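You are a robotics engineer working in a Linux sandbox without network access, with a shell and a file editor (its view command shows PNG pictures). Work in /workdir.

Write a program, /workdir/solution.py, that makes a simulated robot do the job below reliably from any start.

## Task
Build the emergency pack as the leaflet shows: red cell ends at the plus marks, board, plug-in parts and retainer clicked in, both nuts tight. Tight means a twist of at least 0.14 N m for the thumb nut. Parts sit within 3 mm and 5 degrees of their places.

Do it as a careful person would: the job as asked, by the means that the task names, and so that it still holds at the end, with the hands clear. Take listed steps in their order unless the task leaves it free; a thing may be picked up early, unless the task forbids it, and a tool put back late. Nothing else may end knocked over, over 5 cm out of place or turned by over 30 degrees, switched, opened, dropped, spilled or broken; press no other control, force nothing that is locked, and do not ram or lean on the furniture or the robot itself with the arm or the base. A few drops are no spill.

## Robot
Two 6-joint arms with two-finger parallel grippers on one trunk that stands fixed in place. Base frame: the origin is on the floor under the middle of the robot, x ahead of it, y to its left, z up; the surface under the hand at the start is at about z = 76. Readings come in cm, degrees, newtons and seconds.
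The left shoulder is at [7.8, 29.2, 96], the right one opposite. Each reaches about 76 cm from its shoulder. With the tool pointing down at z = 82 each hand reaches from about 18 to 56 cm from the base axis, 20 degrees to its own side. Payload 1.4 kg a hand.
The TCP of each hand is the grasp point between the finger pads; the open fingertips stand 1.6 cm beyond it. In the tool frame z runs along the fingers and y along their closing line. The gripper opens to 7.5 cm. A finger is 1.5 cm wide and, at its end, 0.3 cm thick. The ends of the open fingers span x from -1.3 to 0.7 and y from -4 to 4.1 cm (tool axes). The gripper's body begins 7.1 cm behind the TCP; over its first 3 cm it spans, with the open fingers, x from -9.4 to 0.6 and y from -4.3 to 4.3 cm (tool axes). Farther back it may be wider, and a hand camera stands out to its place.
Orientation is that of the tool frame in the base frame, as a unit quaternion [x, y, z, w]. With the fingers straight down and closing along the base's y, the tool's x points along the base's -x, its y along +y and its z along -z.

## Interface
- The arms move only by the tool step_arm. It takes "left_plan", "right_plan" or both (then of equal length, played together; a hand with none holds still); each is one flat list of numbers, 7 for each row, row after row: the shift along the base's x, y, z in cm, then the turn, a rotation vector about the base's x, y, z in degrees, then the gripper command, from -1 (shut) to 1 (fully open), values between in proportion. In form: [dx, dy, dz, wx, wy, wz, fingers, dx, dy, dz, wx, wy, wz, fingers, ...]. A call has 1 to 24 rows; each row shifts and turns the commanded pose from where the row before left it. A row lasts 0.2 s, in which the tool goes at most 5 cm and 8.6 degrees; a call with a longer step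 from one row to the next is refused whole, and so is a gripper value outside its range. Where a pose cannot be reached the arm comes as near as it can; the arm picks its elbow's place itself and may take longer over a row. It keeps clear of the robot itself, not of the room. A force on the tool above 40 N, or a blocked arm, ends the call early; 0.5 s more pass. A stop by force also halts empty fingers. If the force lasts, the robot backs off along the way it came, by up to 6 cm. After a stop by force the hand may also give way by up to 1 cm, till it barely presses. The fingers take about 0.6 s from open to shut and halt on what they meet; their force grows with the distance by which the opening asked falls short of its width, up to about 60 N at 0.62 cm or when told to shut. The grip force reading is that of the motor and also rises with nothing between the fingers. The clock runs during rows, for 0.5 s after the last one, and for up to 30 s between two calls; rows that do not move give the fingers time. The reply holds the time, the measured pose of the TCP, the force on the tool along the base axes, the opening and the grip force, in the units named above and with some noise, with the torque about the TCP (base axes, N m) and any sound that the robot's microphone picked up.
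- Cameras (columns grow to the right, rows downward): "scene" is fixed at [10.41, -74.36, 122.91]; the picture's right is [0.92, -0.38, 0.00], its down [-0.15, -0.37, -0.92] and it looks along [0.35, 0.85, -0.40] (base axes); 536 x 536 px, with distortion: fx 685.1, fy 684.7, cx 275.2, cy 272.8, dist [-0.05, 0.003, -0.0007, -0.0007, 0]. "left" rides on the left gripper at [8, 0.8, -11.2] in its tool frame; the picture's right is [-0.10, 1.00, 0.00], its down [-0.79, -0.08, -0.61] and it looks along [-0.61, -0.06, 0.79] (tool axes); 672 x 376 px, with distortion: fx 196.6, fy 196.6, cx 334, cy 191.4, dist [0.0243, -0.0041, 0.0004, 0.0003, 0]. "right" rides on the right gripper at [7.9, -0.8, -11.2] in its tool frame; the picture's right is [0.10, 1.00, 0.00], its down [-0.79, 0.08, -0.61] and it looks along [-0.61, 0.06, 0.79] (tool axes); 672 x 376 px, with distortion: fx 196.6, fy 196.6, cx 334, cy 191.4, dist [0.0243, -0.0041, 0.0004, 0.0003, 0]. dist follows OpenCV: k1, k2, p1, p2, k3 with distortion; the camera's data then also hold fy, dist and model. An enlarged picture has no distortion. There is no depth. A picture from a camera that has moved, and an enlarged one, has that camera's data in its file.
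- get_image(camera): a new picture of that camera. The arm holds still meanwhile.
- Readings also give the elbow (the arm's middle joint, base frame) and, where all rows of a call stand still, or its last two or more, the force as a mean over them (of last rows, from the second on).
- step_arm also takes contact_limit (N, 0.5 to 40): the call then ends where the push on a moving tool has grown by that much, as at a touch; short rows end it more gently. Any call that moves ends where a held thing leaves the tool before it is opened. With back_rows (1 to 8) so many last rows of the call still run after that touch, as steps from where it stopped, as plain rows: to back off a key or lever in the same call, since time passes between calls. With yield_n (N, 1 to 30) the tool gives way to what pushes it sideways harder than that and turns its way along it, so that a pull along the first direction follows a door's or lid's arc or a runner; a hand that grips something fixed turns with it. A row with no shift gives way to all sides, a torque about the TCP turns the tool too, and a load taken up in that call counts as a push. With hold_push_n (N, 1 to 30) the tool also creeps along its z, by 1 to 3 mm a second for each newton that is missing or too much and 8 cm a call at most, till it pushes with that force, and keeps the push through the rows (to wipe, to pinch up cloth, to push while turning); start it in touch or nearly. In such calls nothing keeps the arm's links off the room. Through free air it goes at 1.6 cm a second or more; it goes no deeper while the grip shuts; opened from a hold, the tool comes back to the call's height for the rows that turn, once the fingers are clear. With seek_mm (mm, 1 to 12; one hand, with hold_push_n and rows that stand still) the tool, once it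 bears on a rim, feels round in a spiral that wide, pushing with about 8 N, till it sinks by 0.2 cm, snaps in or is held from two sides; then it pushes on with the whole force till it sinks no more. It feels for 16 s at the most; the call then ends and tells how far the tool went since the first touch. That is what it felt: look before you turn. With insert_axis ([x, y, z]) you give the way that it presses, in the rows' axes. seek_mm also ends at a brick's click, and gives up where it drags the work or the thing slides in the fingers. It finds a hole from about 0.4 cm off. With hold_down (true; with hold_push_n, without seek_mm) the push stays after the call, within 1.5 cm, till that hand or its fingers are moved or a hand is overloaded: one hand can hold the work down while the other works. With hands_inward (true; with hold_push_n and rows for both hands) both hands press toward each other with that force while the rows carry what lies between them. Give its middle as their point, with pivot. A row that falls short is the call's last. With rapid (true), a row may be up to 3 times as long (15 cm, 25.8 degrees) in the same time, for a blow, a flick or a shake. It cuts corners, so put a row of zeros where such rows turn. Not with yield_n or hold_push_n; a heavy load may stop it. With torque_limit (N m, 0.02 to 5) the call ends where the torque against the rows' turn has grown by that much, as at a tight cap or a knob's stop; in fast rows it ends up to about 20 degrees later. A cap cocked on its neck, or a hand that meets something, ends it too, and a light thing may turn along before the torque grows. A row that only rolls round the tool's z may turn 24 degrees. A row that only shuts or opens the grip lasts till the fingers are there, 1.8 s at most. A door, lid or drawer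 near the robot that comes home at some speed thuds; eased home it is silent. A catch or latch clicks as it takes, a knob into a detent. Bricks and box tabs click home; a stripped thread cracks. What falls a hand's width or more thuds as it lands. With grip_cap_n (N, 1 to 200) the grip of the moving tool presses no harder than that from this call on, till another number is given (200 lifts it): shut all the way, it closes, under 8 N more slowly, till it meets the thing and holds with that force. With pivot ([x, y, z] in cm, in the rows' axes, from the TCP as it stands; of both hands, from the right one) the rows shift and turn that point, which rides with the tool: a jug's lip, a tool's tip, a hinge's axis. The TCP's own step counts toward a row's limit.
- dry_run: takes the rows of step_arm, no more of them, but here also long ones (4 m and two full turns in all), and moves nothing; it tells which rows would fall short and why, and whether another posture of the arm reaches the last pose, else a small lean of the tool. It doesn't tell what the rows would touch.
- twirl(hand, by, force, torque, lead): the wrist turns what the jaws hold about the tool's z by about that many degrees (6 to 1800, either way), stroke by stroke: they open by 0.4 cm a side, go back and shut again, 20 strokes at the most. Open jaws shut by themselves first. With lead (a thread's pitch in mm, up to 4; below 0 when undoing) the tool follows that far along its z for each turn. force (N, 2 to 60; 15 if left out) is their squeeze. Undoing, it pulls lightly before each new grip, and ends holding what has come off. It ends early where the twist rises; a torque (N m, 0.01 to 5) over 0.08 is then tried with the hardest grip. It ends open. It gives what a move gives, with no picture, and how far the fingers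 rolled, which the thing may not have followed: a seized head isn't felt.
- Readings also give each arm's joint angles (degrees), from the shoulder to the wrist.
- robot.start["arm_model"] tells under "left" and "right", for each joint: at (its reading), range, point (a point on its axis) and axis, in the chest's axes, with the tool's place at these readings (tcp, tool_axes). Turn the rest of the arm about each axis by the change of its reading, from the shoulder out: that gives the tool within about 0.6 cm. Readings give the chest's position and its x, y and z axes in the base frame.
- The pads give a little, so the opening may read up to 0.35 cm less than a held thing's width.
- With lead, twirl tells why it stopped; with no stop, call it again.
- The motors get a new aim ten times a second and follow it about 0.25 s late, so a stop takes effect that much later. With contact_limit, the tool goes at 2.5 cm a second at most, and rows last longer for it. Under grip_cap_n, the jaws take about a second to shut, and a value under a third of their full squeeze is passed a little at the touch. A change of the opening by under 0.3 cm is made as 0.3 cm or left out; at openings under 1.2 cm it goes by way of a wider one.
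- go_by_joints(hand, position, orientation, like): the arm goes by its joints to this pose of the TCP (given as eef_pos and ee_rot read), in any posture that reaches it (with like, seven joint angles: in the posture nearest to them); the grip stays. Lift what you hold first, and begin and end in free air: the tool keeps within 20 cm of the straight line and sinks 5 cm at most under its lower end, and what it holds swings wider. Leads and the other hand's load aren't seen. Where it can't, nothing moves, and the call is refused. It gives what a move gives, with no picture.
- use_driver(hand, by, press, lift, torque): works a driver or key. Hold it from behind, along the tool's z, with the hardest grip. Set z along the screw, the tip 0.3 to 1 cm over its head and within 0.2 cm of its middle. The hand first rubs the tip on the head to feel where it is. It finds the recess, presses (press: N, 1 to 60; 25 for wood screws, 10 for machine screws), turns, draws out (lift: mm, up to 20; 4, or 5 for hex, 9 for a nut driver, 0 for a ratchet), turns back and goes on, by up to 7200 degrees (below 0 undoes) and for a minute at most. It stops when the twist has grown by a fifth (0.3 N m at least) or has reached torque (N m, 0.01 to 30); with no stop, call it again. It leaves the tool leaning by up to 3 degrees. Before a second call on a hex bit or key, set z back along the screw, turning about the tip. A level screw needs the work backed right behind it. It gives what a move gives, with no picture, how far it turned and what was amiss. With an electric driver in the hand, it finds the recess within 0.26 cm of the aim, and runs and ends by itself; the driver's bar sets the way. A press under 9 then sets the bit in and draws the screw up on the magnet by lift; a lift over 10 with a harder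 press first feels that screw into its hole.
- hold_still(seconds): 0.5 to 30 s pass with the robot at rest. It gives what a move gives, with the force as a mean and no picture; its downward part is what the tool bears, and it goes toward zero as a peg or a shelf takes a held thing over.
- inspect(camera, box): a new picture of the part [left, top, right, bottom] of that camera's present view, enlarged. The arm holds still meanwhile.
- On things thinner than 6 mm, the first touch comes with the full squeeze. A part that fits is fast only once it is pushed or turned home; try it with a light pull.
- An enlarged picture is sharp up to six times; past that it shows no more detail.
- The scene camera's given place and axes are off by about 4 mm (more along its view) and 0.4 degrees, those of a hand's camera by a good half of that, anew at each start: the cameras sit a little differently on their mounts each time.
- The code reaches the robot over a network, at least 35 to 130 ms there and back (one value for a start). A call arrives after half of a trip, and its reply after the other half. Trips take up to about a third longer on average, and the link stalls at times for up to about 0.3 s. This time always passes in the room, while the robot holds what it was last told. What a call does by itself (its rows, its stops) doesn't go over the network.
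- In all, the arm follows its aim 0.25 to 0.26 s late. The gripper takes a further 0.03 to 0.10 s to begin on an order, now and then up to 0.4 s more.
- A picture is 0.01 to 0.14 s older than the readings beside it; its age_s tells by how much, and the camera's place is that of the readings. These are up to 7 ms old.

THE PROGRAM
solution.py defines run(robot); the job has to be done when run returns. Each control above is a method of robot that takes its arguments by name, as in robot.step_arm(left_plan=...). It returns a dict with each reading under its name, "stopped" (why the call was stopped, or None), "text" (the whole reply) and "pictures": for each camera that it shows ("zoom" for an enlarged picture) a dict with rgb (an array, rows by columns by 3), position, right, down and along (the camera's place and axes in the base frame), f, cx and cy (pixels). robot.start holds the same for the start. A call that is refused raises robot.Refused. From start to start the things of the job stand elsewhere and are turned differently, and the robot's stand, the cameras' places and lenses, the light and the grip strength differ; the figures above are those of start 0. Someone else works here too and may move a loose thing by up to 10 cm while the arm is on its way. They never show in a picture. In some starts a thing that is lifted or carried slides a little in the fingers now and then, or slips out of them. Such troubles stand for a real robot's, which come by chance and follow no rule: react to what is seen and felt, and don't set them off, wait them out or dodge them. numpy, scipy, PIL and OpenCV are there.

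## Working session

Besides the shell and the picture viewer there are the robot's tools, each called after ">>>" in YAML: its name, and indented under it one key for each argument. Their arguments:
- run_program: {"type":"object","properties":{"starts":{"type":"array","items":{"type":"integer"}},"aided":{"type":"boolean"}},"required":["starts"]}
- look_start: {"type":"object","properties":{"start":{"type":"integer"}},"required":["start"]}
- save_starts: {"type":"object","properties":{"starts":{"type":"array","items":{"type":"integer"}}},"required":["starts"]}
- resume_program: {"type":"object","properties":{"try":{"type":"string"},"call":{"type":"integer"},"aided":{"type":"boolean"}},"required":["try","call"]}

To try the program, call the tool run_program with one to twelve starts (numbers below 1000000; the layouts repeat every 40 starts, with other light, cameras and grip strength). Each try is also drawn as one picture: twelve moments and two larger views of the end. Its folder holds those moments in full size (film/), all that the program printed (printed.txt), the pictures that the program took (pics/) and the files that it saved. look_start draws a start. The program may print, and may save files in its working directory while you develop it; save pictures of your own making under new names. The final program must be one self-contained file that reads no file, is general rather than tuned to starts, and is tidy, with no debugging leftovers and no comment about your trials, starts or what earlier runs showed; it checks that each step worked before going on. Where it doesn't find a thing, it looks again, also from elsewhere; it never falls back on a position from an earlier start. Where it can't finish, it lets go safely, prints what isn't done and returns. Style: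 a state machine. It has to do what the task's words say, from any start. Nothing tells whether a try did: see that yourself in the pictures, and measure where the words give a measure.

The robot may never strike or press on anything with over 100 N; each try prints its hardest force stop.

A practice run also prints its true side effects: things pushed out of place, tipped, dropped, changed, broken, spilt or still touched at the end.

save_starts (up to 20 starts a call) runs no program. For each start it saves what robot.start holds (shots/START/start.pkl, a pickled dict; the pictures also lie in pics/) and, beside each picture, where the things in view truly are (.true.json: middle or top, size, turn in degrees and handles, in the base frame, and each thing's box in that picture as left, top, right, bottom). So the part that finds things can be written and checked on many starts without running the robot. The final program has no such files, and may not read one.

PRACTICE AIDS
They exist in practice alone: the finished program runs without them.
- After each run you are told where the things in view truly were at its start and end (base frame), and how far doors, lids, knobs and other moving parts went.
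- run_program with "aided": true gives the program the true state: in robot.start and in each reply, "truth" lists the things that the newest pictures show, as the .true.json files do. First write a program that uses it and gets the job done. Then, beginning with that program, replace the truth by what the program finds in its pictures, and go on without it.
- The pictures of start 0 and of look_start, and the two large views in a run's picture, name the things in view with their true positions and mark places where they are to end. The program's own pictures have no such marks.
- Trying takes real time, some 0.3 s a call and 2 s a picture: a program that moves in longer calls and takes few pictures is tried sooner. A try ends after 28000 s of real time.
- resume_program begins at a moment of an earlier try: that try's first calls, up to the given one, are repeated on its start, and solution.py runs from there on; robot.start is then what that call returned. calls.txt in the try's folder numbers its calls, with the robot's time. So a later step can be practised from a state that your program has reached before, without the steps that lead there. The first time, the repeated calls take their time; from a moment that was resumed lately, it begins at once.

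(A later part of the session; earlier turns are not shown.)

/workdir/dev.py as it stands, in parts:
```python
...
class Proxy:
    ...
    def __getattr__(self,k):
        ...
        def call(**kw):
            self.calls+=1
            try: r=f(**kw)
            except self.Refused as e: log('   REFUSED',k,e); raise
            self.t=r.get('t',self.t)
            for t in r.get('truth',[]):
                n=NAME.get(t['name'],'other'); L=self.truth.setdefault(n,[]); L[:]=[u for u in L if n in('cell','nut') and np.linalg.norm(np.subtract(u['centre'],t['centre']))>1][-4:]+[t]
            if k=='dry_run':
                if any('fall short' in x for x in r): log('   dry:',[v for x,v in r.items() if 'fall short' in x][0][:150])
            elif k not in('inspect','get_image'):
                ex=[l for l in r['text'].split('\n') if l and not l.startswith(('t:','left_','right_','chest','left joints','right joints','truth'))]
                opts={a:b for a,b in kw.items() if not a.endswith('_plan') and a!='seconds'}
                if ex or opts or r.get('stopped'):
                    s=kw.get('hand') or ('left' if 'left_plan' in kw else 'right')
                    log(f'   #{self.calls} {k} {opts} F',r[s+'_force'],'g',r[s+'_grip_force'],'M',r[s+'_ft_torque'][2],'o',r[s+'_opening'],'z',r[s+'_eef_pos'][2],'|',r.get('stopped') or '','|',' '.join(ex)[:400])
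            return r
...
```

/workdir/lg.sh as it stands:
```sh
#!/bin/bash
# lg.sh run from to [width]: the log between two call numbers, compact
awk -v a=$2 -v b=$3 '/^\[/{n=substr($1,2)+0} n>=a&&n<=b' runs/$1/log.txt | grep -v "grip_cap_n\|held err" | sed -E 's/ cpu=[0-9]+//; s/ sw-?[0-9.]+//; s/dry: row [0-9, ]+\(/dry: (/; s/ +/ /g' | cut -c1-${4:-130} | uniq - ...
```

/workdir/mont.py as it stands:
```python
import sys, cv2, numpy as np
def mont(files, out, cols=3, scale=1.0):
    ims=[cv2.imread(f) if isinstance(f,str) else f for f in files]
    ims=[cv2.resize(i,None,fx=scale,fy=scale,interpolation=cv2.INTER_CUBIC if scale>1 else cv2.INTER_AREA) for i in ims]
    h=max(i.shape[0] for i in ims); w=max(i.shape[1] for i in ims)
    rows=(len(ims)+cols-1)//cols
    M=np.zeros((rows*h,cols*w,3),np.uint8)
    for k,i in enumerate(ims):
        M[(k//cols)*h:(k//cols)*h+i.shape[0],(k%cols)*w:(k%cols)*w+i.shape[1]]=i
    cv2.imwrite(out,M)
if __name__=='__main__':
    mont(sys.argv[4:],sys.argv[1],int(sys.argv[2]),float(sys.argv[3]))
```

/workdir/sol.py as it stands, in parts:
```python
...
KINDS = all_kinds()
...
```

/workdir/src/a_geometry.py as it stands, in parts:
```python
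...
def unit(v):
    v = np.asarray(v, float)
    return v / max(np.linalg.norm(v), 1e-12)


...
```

```bash
cd /workdir && sed -n '/^def fit_edges/,/^def find_spin/p' src/d_vision.py; sed -n '/^def spread_about/,/^$/p' src/*.py
```

```text
def fit_edges(shape, T, views, spread, reaches=(8, 4, 3), prior=None):
    """Refine a pose till the shape's edges lie on those of the views.

    `spread` tells how far, along and about its own axes, it may lie from `prior`. The shape may swell a little.
    """
    prior = T if prior is None else prior
    stiffness = np.eye(7) / SIZE_DOUBT ** 2
    stiffness[:6, :6] = np.diag(1.0 / np.square(spread)) if np.ndim(spread) == 1 else np.linalg.inv(spread)
    result, swell = Fit(T, information=stiffness[:6, :6]), 0.0
    low, high = shape.corners().min(0), shape.corners().max(0)
    for reach in reaches:
        found = []
        for view in views:
            points, pixels, normals = edge_points(shape, T, view)
            if len(points) >= 6:
                found.append((view, points, pixels, normals) + edge_candidates(view, pixels, normals, reach))
        if not found:
            return result
        for width in (0.6 * reach, 0.45 * reach, 0.33 * reach, 0.25 * reach):
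            width = max(width, 0.8)
            off = inv(prior) @ T
            H, g = stiffness.copy(), -stiffness @ np.concatenate([off[:3, 3], rotvec(off), [swell]])
            agree = []
            for view, points, pixels, normals, offsets, weights in found:
                M, outward = inv(view.camera) @ T, (2 * points - low - high) / (high - low).max()
                seen = apply(M, points + swell * outward)
                errors = offsets - ((view.pixels(seen) - pixels) * normals).sum(1)[:, None]
                merit = weights / (1 + (errors / width) ** 2) ** 2
                best = np.arange(len(points)), merit.argmax(1)
                error, weight = errors[best], merit[best]
                pull = np.column_stack([normals, -(normals * seen[:, :2]).sum(1) / seen[:, 2]])
                pull = (pull * view.f / seen[:, 2:]) @ M[:3, :3]
                J = np.column_stack([pull, np.radians(np.cross(points, pull)), (pull * outward).sum(1)])
                J[points[:, 2] >= shape.round_from, 5] = 0
                weight = weight * min(0.5, 60.0 / len(points))
                H += J.T @ (J * weight[:, None])
                g += J.T @ (weight * error)
                agree.append(weights[best] * np.exp(-0.5 * (error / 1.5) ** 2))
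            step = np.linalg.solve(H, g)
            T, swell = nudge(T, step[:6]), swell + step[6]
        agree = np.concatenate(agree)
        result = Fit(T, float(agree.mean()), H[:6, :6] - np.outer(H[6, :6], H[6, :6]) / H[6, 6], len(agree))
        result.swell = swell
    return result


def search_edges(shape, poses, view, reach, slack=3.0, keep=3, axes=(X, Y)):
    """The best of the given poses, with their scores; each is tried with shifts of up to `reach` along two axes."""
    maps = view.slopes(round(slack))
    ranked = []
    for T in poses:
        points, pixels, normals = edge_points(shape, T, view, 8.0, 200)
        if len(points) < 6:
            continue
        bins = np.round(np.arctan2(normals[:, 1], normals[:, 0]) * 8 / math.pi).astype(int) % 8
        placed = apply(T, points)
        first, second = (view.project(placed + 0.1 * axis) * 10 - pixels * 10 for axis in axes)
        step = max(0.9 * slack / np.median(np.maximum(np.hypot(*first.T), np.hypot(*second.T))), reach / 30)
        line = np.arange(-math.ceil(reach / step), math.ceil(reach / step) + 1) * step
        shifts = grid(line, line)
        shifts = shifts[np.hypot(*shifts.T) <= reach + step / 2]
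        at = pixels + shifts[:, :1, None] * first + shifts[:, 1:, None] * second
        u, v = (np.clip(at[..., k] + 0.5, 0, view.size[k] - 1).astype(np.int32) for k in (0, 1))
        scores = maps[bins, v, u].mean(1)
        best = scores.argmax()
        ranked.append((float(scores[best]), shifted(T, shifts[best] @ np.array(axes))))
    ranked.sort(key=lambda item: -item[0])
    return ranked[:keep]


def across_sight(view, point):
    """Two axes square to the line of sight to a point."""
    sight = unit(point - view.camera[:3, 3])
    first = unit(np.cross(view.camera[:3, 1], sight))
    return first, np.cross(sight, first)


def find_shape(shape, T, view, spread, reach):
    """The best fit of a shape to a picture, within about `reach` of pose T."""
    axes = across_sight(view, apply(T, shape.corners().mean(0)))
    slack = max(3.0, reach * view.scale(T[:3, 3]) / 12)
    starts = [T] + [start for _, start in search_edges(shape, [T], view, reach, slack, 1, axes)]
    fits = [fit_edges(shape, start, [view], spread, (int(3 * slack), int(2 * slack), 4, 3), T) for start in starts]
    return max(fits, key=lambda fit: fit.support)


def find_spin(shape, T, view):
def spread_about(T, centre, shifts, turns, axes=np.eye(3)):
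    """Covariance, in the own axes of pose T, of shifts along given axes and turns about them at `centre`."""
    R = T[:3, :3]
    J = np.zeros((6, 6))
    J[:3, :3] = J[3:, 3:] = R.T @ axes
    J[:3, 3:] = R.T @ np.radians(np.cross(axes.T, T[:3, 3] - centre)).T
    return J @ np.diag(np.square(np.append(shifts * np.ones(3), turns * np.ones(3)))) @ J.T
```

```bash
cd /workdir && sed -i 's/grep -v "grip_cap_n\\|held err"/grep -v "grip_cap_n\\|held err\\|| stops so far: [0-9]*$"/' lg.sh; sed -i "s/'right joints','truth'))\]/'right joints','truth','stops so far'))]/" dev.py; ./lg.sh 031_start1 1556 1680 | grep -v "view " | head -50;
```

```text
[1558] t=1810 SCREW nut 1
 191 case s0.72 n242 moved [ 0.09 -0.06 0. ] [-0.1 0. 0.1]
 stroke [0.06 0.06 0.1 ] base 0.05 False true z 80.6 yaw 171.0
[1569] t=1827 SCREW nut 1
 192 case s0.61 n200 moved [ 0.02 -0.05 -0.05] [-1. 0.3 0.2]
 TROUBLE the nut 1 is not on its stud
[1576] t=1837 RECOVER nut 1
[1580] t=1843 CHOOSE nut 1
[1580] t=1843 LOCATE nut 1
 examine [39.77 -4.73 81.09] ['nut 1']
 examine [39.12 -7.62 77.3 ] ['nut 1']
[1617] t=1884 LOCATE nut 1
 dry: (row 3: joint 4 at its end (1 is at the shoulder); short by 2.7 cm and 3.0 degrees; no clear posture reaches the last pose f
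 dry: (row 5: joint 4 at its end (1 is at the shoulder); short by 1.9 cm and 4.0 degrees; no clear posture reaches the last pose f
 dry: (row 7: joint 4 at its end (1 is at the shoulder); short by 0.8 cm and 5.0 degrees; no clear posture reaches the last pose f
 examine [39.77 -4.73 81.09] ['nut 1']
 examine [39.12 1.12 77.3 ] ['nut 1']
 examine [28.88 -7.12 77.3 ] ['nut 1']
 examine [39.12 4.12 77.3 ] ['nut 1']
 examine [39.88 -6.38 76.6 ] ['nut 1']
 examine [ 38.12 -11.88 77.3 ] ['nut 1']
 examine [36.62 -4.12 76.6 ] ['nut 1']
 examine [40.62 -8.88 77.3 ] ['nut 1']
 examine [79.88 55.38 77.3 ] ['nut 1']
 examine [80.12 53.12 77.3 ] ['nut 1']
```

```bash
cd /workdir && sed -n '1568,1577p' runs/031_start1/calls.txt | tr '\n' ';'; awk '/^\[1569\]/,/^\[1580\]/' runs/031_start1/log.txt | cut -c1-140; D=runs/031_start1/dbg; ls $D | grep jpg | sed -n '192,197p' | tr '\n' ' '; python3 mont.py tmp/m.png 3 0.7 $D/190_*.jpg $D/191_*.jpg $D/192_*.jpg $D/193_*.jpg $D/194_*.jpg $D/195_*.jpg;  ./lg.sh 031_start1 1330 1345 | head; ./lg.sh 031_start1 1960 2340 | grep -v "view \|case s\|held_\|stud\|hover\|descend\|CARRY\|INSERT\|THREAD" | head -40 | cut -c1-110
```

```text
1568 1826.0 s step_arm;1569 1827.0 s step_arm;1570 1827.9 s step_arm;1571 1828.0 s dry_run;1572 1833.4 s step_arm;1573 1833.5 s inspect;1574 1835.0 s step_arm;1575 1836.2 s step_arm;1576 1837.2 s step_arm;1577 1838.4 s hold_still;[1569] t=1827 cpu=217 SCREW nut 1
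   #1570 step_arm {} F [-0.6, -0.2, 0.0] g 0.1 M 0.02 o 3.72 z 82.38 |  | stops so far: 1
   #1572 step_arm {} F [-2.3, -1.8, 0.7] g 0.0 M -0.03 o 3.72 z 82.75 |  | stops so far: 1
    192 case s0.61 n200 sw-0.001 moved [ 0.02 -0.05 -0.05] [-1.   0.3  0.2]
   #1574 step_arm {} F [-3.7, -2.9, 0.0] g 0.1 M -0.01 o 3.72 z 82.99 |  | stops so far: 1
   #1575 step_arm {} F [0.4, -0.2, 0.8] g 36.4 M 0.01 o 0.0 z 83.14 |  | stops so far: 1
   #1576 step_arm {} F [-1.7, -1.7, 0.3] g 0.0 M -0.01 o 3.81 z 83.15 |  | stops so far: 1
  TROUBLE the nut 1 is not on its stud
[1576] t=1837 cpu=218 RECOVER nut 1
   #1577 hold_still {} F [-1.8, -2.0, 0.2] g 0.0 M 0.0 o 3.81 z 83.14 |  | stops so far: 1
   #1578 step_arm {} F [0.0, 0.2, -1.0] g 0.0 M -0.01 o 0.25 z 84.93 |  | stops so far: 1
   #1579 hold_still {} F [-1.1, -1.3, 0.2] g 0.0 M -0.02 o 3.81 z 83.13 |  | stops so far: 1
   #1580 step_arm {} F [-0.6, 0.9, -0.6] g 0.0 M 0.0 o 3.81 z 86.84 |  | stops so far: 1
[1580] t=1843 cpu=218 CHOOSE nut 1
192_case.jpg 193_nut.jpg 194_nut.jpg 195_nut.jpg 196_nut.jpg 197_nut.jpg [1331] t=1526 RECOVER cover
[1334] t=1530 CHOOSE cover
[1334] t=1530 PICK cover
 pick right cover [21.75 3.43 77.3 ] width 5.80 lean/y (5, -179) q [ 67. 38. 100. 37. 88. -24.]
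 165 cover s0.98 n161 moved [ 0.13 -0.03 -0.04] [ 0. -0.1 -0. ]
 #1342 step_arm {} F [0.3, -1.1, -0.1] g 0.0 M 0.05 o 6.29 z 81.48 | | right hand out of reach, approached as far as the arm can: 
 descend 2.03:1 1.47:1 1.03:0 0.60:1 0.06:1
 166 held_cover s0.97 n115 moved [-0.04 0.03 0.01] [ 0.6 -0.2 0.1]
 -> True opening 5.77
[1982] t=2248 LOCATE nut 1
[1982] t=2248 CHOOSE nut 1
[1982] t=2248 PICK nut 1
 pick right nut 1 [28.41 -9.44 76.65] width 2.16 lean/y (0, 30) q [ 34. 23. 127. 30. 90. 94.]
 230 nut 1 s0.70 n148 moved [ 0.02 0.08 -0. ] [-0.2 -0.1 -0. ]
 -> True opening 2.11
[2004] t=2277 STEADY nut 1
 push 0.69:-0 0.56:-1 0.30:-1 0.28:-0 0.17:2 0.12:6 0.10:7 0.07:11 0.00:15
 entered 1.16
 caught False
 entered 1.23
 caught False
 entered 1.22
 caught False
 entered 1.26
 caught False
 entered 1.21
 caught False
 entered 1.22
 caught False
 TROUBLE the nut 1 does not go in
[2186] t=2493 RECOVER nut 1
[2189] t=2497 CHOOSE nut 1
[2195] t=2509 SET_DOWN nut 1
[2205] t=2518 CHOOSE nut 1
[2205] t=2518 PICK nut 1
 pick right nut 1 [ 34.01 -33.96 76.65] width 2.16 lean/y (0, 150) q [ -0. 24. 126. 30. 90. -60.]
 276 nut 1 s0.74 n148 moved [-0.04 -0.04 -0.01] [ 0.3 -0.2 -0. ]
 -> True opening 2.11
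[2221] t=2535 STEADY nut 1
 push 0.67:2 0.47:-0 0.39:0 0.24:0 0.03:2 0.01:5 -0.04:8 -0.07:11 -0.09:15
 entered 1.27
 caught True
[2264] t=2576 SCREW nut 1
 stroke [0.07 0.11 0.06] base 0.07 False true z 80.6 yaw 50.0
[2276] t=2594 SCREW nut 1
 stroke [0.06 0.08 0.03] base 0.06 False true z 80.6 yaw 41.0
[2288] t=2612 SCREW nut 1
 stroke [0.11 0.11 0.1 ] base 0.08 False true z 80.6 yaw 36.0
[2299] t=2628 SCREW nut 1
```

View /workdir/tmp/m.png

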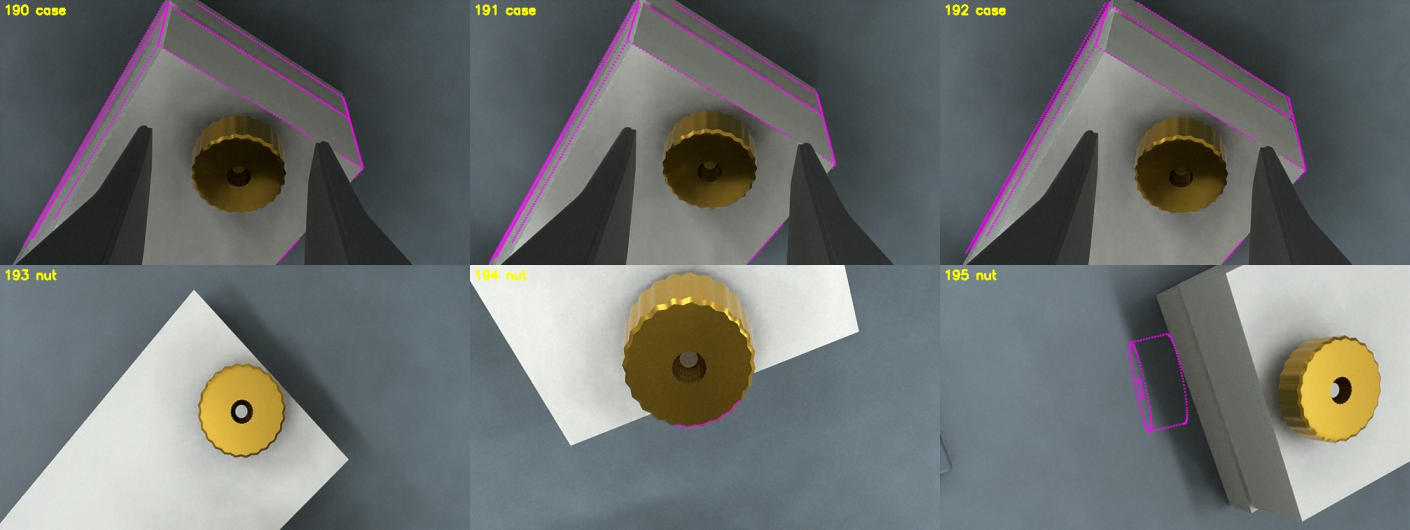

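```bash
cd /workdir && ./lg.sh 031_start1 360 384 | head -12; ./lg.sh 031_start9 890 911 | head -12; ./lg.sh 031_start1 1018 1033 | grep -v "view " | head; ./lg.sh 031_start1 1310 1330 220 | head -8
```

```text
[364] t=457 CHOOSE selector
[364] t=457 PICK selector
 pick right selector [30.01 -0.06 76.6 ] width 1.40 lean/y (50, 150) q [ 48. 24. 149. -42. 81. -8.]
 40 selector s0.93 n115 moved [-0.01 -0.01 0.01] [-0.2 0.1 0.5]
 descend 0.94:1 0.41:0 0.04:0
 41 held_selector s0.71 n60 moved [-1.24 0.02 -0.97] [ -0.1 -21.7 -1. ]
 wide [0.51 0.64 0.63 0.7 0.71 0.47]
 -> True opening 1.3
[383] t=479 CARRY selector
 TROUBLE there is no way to take the selector on
[383] t=479 RECOVER selector
[894] t=1092 CHECK lamp
 103 board s0.85 n452 moved [ 0.11 0.08 -0. ] [-0.2 -0.1 0.1]
 104 seat_lamp s0.84 n121 moved [-0.02 0. 0.04] [-1.1 1.1 -0.4]
 truth in case lamp [8.4 0. 1.9] want [ 8.4 -0. 1.9] yaw 0.0 tilt 0 case [37.6, 5.9, 78.5] -90.0
[896] t=1093 CHOOSE lamp
[896] t=1093 PICK button
 pick left button [68.66 0.38 76.55] width 3.40 lean/y (50, 73) q [27. 79. 34. 17. 98. 7.]
 spin 0.0 up 0.00 yaw -6.7
 105 button s0.81 n190 moved [-0.17 -0.07 -0.2 ] [ 0. -0. 0.5]
 descend 0.64:-1 0.11:1 -0.06:-1
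 spin 0.0 up -0.00 yaw -33.5
 106 held_button s0.92 n130 moved [-0.08 -0.02 0. ] [ 0.2 -0.4 -0. ]
[1018] t=1190 CARRY cell 1
 hover left [36.53 17.93 78.71] lean/y (2, 96) q [ 19. 33. 109. 37. 91. 25.]
 #1021 step_arm {} F [0.2, 0.0, 0.1] g 18.3 M 0.02 o 0.0 z 81.75 | stopped in row 3 (left hand): the held thing left the tool; the
 TROUBLE the left arm was stopped in row 3 (left hand): the held thing left the tool; the commanded pose is now the measured one
[1021] t=1197 RECOVER cell 1
[1024] t=1201 CHOOSE cell 1
[1024] t=1201 LOCATE cell 1
 examine [36.6 17.96 77. ] ['cell 1']
 found cell 1 [36.51 17.99 77.12] up [-0.1 -0. 0.99] yaw x/y -83 7 err [-0.69 0.69 -0.08] (true yaw -85.0 tilt 34)
[1032] t=1209 LOCATE cell 1
[1327] t=1521 CHECK retainer
 163 case s0.74 n524 moved [0.03 0.02 0.03] [ 0.1 -0.1 0.1]
 164 seat_retainer s0.87 n161 moved [ 0.01 -0.03 -0.05] [ 0.2 -0.8 0.1]
 truth in case retainer [-7.53 -0.04 1.8 ] want [-7.5 0. 1.65] yaw 0.0 tilt 0 case [38.1, 7.0, 78.5] -85.0
[1329] t=1522 CHOOSE retainer
[1329] t=1522 PICK cover
 pick left cover [21.75 3.43 77.3 ] width 5.80 lean/y (0, 1) q [ 63. 31. 113. 36. 90. -26.]
 #1331 step_arm {} F [-1.8, 1.1, 0.0] g 0.2 M -0.01 o 7.44 z 83.4 | stopped in row 8 (left hand): the arm was blocked (arm near the robot's body); the commanded pose is now the measured one | stops so far: 1 stopped in r
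```

```bash
cd /workdir && grep -n "pick .* lamp\|^\[.*PICK lamp" -A0 runs/031_start46/log.txt | grep "pick " | cut -c1-130; awk '/PICK lamp/{f=1} /INSERT lamp/{f=0} f' runs/031_start46/log.txt | grep "hover" | cut -c1-100; ./lg.sh 031_start46 1230 1300 150 | head -30
```

```text
282:  pick left lamp [58.22 32.91 76.55] width 1.80 lean/y (15, 28) q [ -3.  68.  43.  62.  76. -65.]
298:  pick left lamp [31.96 42.06 76.55] width 1.80 lean/y (35, 30) q [  1.  43. 112.  45. 119. -54.]
314:  pick left lamp [31.87 42.12 76.55] width 1.80 lean/y (35, 30) q [  1.  42. 113.  44. 120. -54.]
330:  pick left lamp [31.89 42.17 76.55] width 1.80 lean/y (35, 30) q [  1.  43. 113.  44. 120. -54.]
346:  pick left lamp [31.92 42.14 76.55] width 1.80 lean/y (35, 29) q [  1.  42. 113.  44. 120. -55.]
362:  pick left lamp [31.85 42.13 76.55] width 1.80 lean/y (35, 30) q [  1.  42. 113.  44. 120. -55.]
378:  pick left lamp [31.93 42.2  76.55] width 1.80 lean/y (35, 30) q [  1.  42. 113.  44. 120. -55.]
394:  pick left lamp [31.96 42.13 76.55] width 1.80 lean/y (35, 30) q [  1.  43. 113.  44. 120. -54.]
410:  pick right lamp [ 36.04 -12.04  77.  ] width 1.80 lean/y (0, 60) q [ 25.  35. 105.  40.  90.  55.]
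  hover left [32.06 41.85 77.72] lean/y (16, 30) q [-25.  20. 131.  28.  74. -85.]
  hover left [32.55 41.02 77.91] lean/y (30, 30) q [ -1.  38. 116.  41. 116. -58.]
  hover left [32.58 40.96 77.75] lean/y (29, 30) q [ -1.  39. 116.  41. 115. -58.]
  hover left [32.6  40.93 77.82] lean/y (29, 30) q [ -1.  38. 116.  41. 115. -58.]
  hover left [32.55 41.03 77.79] lean/y (30, 30) q [ -1.  39. 116.  41. 116. -58.]
  hover left [32.59 40.96 77.82] lean/y (29, 29) q [ -1.  38. 116.  41. 115. -58.]
  hover left [32.55 41.03 77.83] lean/y (30, 30) q [ -1.  39. 116.  41. 116. -58.]
  hover left [ 34.91 -11.37  78.13] lean/y (57, 59) q [ 62.  42. 116. -30. 116.  18.]
  hover right [ 46.3  -15.24  79.59] lean/y (0, -159) q [ 26.  45.  85.  50.  90. -85.]
[1249] t=1464 CARRY retainer
 hover left [32.02 40.42 79.53] lean/y (54, -180) q [ 1. 21. 137. 24. 144. 93.]
 #1251 step_arm {} F [-1.8, 0.1, -0.1] g 0.0 M 0.01 o 1.99 z 88.72 | stopped in row 5 (left hand): the held thing left the tool; the commanded pose is
 TROUBLE the left arm was stopped in row 5 (left hand): the held thing left the tool; the commanded pose is now the measured one
[1251] t=1466 RECOVER retainer
[1253] t=1469 CHOOSE retainer
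[1253] t=1469 LOCATE retainer
 examine [31.35 25.43 77. ] ['retainer']
 view 151 reta 0.35 s0.40 a-0.02 d0 | reta 0.29 s0.37 a-0.28 d85 | reta 0.20 s0.26 a-0.14 d95 | reta 0.19 s0.23 a0.16 d6
 examine [33.38 22.38 76.6 ] ['retainer']
 view 152 reta 0.64 s0.65 a0.37 d0 | reta 0.61 s0.62 a0.36 d3 | reta 0.44 s0.53 a-0.43 d80 | reta 0.39 s0.45 a-0.14 d96
 view 153 reta 0.60 s0.53 a0.81 d0 | reta 0.59 s0.55 a0.75 d3
 view 154 reta 0.55 s0.43 a0.78 d0 | reta 0.53 s0.36 a0.85 d3
 view 155 reta 0.52 s0.41 a0.59 d0 | reta 0.51 s0.44 a0.62 d3
 examine [47.38 33.62 76.6 ] ['retainer']
 view 156 reta 0.33 s0.46 a-0.79 d0 | reta 0.21 s0.35 a-0.84 d89 | reta 0.19 s0.30 a-0.62 d174 | reta 0.14 s0.26 a-0.66 d177
 examine [47.38 17.38 76.6 ] ['retainer']
 view 157 reta 0.31 s0.45 a-0.92 d0 | reta 0.26 s0.40 a-0.89 d180 | reta 0.22 s0.36 a-0.90 d99 | reta 0.21 s0.32 a-0.63 d115
 examine [47.12 21.88 76.6 ] ['retainer']
 view 158 reta 0.22 s0.34 a-0.74 d0 | reta 0.18 s0.30 a-0.70 d176 | reta 0.17 s0.30 a-0.83 d87 | reta 0.13 s0.27 a-0.88 d89
 examine [47.12 29.12 76.6 ] ['retainer']
 view 159 reta 0.19 s0.32 a-0.79 d0 | reta 0.17 s0.29 a-0.74 d174 | reta 0.16 s0.30 a-0.92 d94 | reta 0.16 s0.30 a-0.91 d90
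 examine [40.38 26.88 76.6 ] ['retainer']
 view 160 reta 0.31 s0.44 a-0.82 d0 | reta 0.18 s0.31 a-0.73 d95 | reta 0.16 s0.29 a-0.83 d177 | reta 0.14 s0.27 a-0.75 d90
```

```bash
cd /workdir && D=runs/031_start46/dbg; E=runs/031_start1/dbg; python3 mont.py tmp/m.png 3 0.7 $D/152_*.jpg $D/153_*.jpg $D/154_*.jpg $D/155_*.jpg $E/040_*.jpg $E/041_*.jpg runs/031_start9/dbg/105_*.jpg runs/031_start9/dbg/106_*.jpg $(ls $E/*_cell.jpg | tail -1); sed -n 296,312p runs/031_start46/log.txt | cut -c1-130; ./lg.sh 031_start1 1032 1075 | head -12
```

```text
[736] t=903 cpu=127 CHOOSE lamp
[736] t=903 cpu=128 PICK lamp
  pick left lamp [31.96 42.06 76.55] width 1.80 lean/y (35, 30) q [  1.  43. 112.  45. 119. -54.]
    85 lamp s0.78 n127 sw0.005 moved [ 0.04 -0.12  0.01] [ 0.2 -0.   0. ]
   descend 0.89:-0 0.34:0 0.06:2 0.08:1 0.06:2 0.05:4 0.10:-0
    86 held_lamp s0.75 n155 sw0.009 moved [ 0.12  0.01 -0.04] [ 0.1  5.8 -0.4]
      held err [-0.93 -0.18  0.03] (true yaw 55.0 tilt 90)
   #756 step_arm {'grip_cap_n': 15.0} F [-0.3, 0.1, -0.8] g 16.3 M 0.02 o 1.7 z 80.65 |  | 
   -> True opening 1.7
[756] t=924 cpu=129 CARRY lamp
  hover left [32.55 41.02 77.91] lean/y (30, 30) q [ -1.  38. 116.  41. 116. -58.]
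[759] t=927 cpu=129 SET_DOWN lamp
    87 held_lamp s0.76 n159 sw0.004 moved [ 0.02  0.01 -0.04] [-0.  -0.  -0.1]
      held err [-0.86 -0.27  0.11] (true yaw 107.0 tilt 84)
   descend 1.10:-1 0.81:1 0.67:3 0.61:5 0.66:2
   #769 step_arm {'grip_cap_n': 200.0} F [1.5, -0.4, -1.5] g 0.0 M -0.04 o 2.42 z 77.8 |  | 
[770] t=938 cpu=130 CHOOSE lamp
[1032] t=1209 LOCATE cell 1
[1032] t=1209 CHOOSE cell 1
 TROUBLE there is no way to go on with the cell 1
[1032] t=1209 CHOOSE cell 1
[1032] t=1209 LOCATE cell 1
 examine [36.51 17.99 77.12] ['cell 1']
 view 118 cell 0.85 s0.84 a0.63 d0 | cell 0.84 s0.83 a0.63 d0 | cell 0.62 s0.69 a-0.22 d179 | cell 0.57 s0.60 a0.17 d178
 view 119 cell 0.85 s0.84 a0.62 d0 | cell 0.84 s0.82 a0.62 d0
 found cell 1 [36.44 18.01 77.13] up [-0.1 -0.01 1. ] yaw x/y -83 7 err [-0.76 0.71 -0.07] (true yaw -85.0 tilt 34)
[1040] t=1218 LOCATE cell 1
[1040] t=1218 CHOOSE cell 1
 TROUBLE there is no way to go on with the cell 1
```

View /workdir/tmp/m.png

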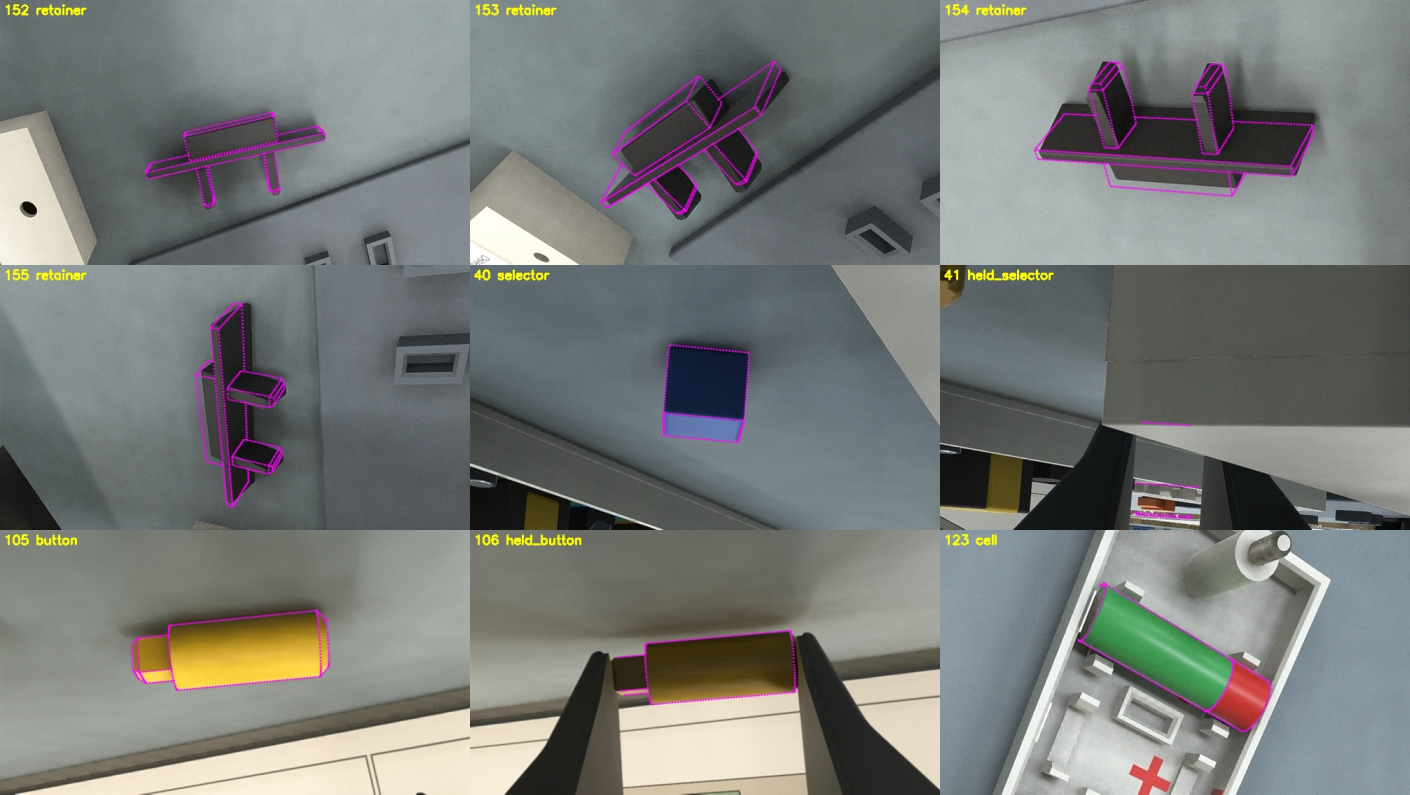

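```bash
cd /workdir && sed -n '/^def plug_shape/,/^def cover_shape/p' src/c_models.py; cat > tmp/k.py <<'E'
from dev import *
from scipy.spatial import ConvexHull, Delaunay
for name in ['selector','fuse','mains','lamp','button','retainer','nut','board']:
    k=KINDS[name]; pts=k.corners
    vol=[(ConvexHull(c).volume,c.mean(0)) for c,_ in k.shape.solids]; com=sum(v*c for v,c in vol)/sum(v for v,_ in vol)
    H=ConvexHull(pts); out=[]
    for eq in np.unique(H.equations.round(3),axis=0):
        n=eq[:3]; on=pts[np.abs(pts@n+eq[3])<0.01]; a=unit(np.cross(n,[0.3,0.5,0.8])); b=np.cross(n,a)
        try: h=ConvexHull(np.c_[on@a,on@b])
        except Exception: continue
        m=-(h.equations[:,:2]@[com@a,com@b]+h.equations[:,2]).max(); hgt=-(com@n+eq[3])
        if m>-0.1 and (name not in('nut','button') or abs(n[1])<0.3 and n[0]>=0) and n[0]>=-1e-3 and n[1]>=-1e-3: out.append(f'{-n.round(2)} tip{np.degrees(np.arctan2(m,hgt)):.0f}')
    print(name,com.round(2),' | '.join(out))
E
./py tmp/k.py; grep -m1 "#1342" runs/031_start1/log.txt | cut -c100-330
```

```text
def plug_shape(name):
    _, half_x, half_y = PLUGS[name]
    shape = add_plug(Shape(), 0, half_x, half_y, 0.7)
    if name != "button":
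        return shape.block(0, 0, half_x + 0.2, half_y + 0.2, 0.7, 2.0, fillet=0.07)
    shape.cylinder(0, 0, 0.55, 0.7, 3.25).round_from = 0.69
    return shape.prism(circle(0, 0, 0.55, 3.25), circle(0, 0, 0.4, 3.4), True, foot=False)


def retainer_shape():
    shape = Shape().block(0, 0, 3.6, 0.9, 1.68, 1.95).block(0, 0, 1.8, 0.52, 1.95, 2.9)
    for k in (-1, 1):
        add_plug(shape, k * CELL_PITCH / 2, 0.2, 0.6, 1.68)
    return shape


def cover_shape():
selector [0.   0.   1.15] [0. 0. 1.] tip16 | [-0. -0. -1.] tip35 | [-0. -1. -0.] tip33 | [-1. -0. -0.] tip37
fuse [0.   0.   1.14] [0. 0. 1.] tip11 | [-0. -0. -1.] tip30 | [ 0.   -0.94  0.33] tip1 | [-0. -1. -0.] tip18 | [-1. -0. -0.] tip41
mains [0.   0.   1.14] [0. 0. 1.] tip13 | [-0. -0. -1.] tip32 | [ 0.   -0.94  0.33] tip-2 | [-0. -1. -0.] tip21 | [-1. -0. -0.] tip38
lamp [0.   0.   1.15] [0. 0. 1.] tip13 | [-0. -0. -1.] tip33 | [-0. -1. -0.] tip26 | [-1. -0. -0.] tip39
button [-0.   -0.    1.88] [-0. -0.  1.] tip7 | [ 0. -0. -1.] tip15 | [-0.99 -0.16  0.  ] tip9
retainer [0.   0.   1.89] [0. 0. 1.] tip15 | [-0. -0. -1.] tip27 | [-0.   -0.93 -0.37] tip18 | [ 0.   -0.98  0.19] tip-2 | [-0. -1. -0.] tip4 | [-0.63  0.    0.78] tip0 | [-1. -0. -0.] tip1
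nut [-0.   -0.    0.74] [ 0. -0.  1.] tip43 | [-0.  0. -1.] tip62 | [-0.68 -0.11  0.72] tip1 | [-0.99 -0.16  0.  ] tip9
board [-0.28  0.02  0.62] [0. 0. 1.] tip76 | [ 0.  0. -1.] tip3 | [ 0.   -0.75 -0.67] tip11 | [-0.04  0.   -1.  ] tip-1
approached as far as the arm can: row 1 (row 1: the arm would meet the robot's body; short by 0.6 cm and 1.0 degrees) stops so far: 1
```

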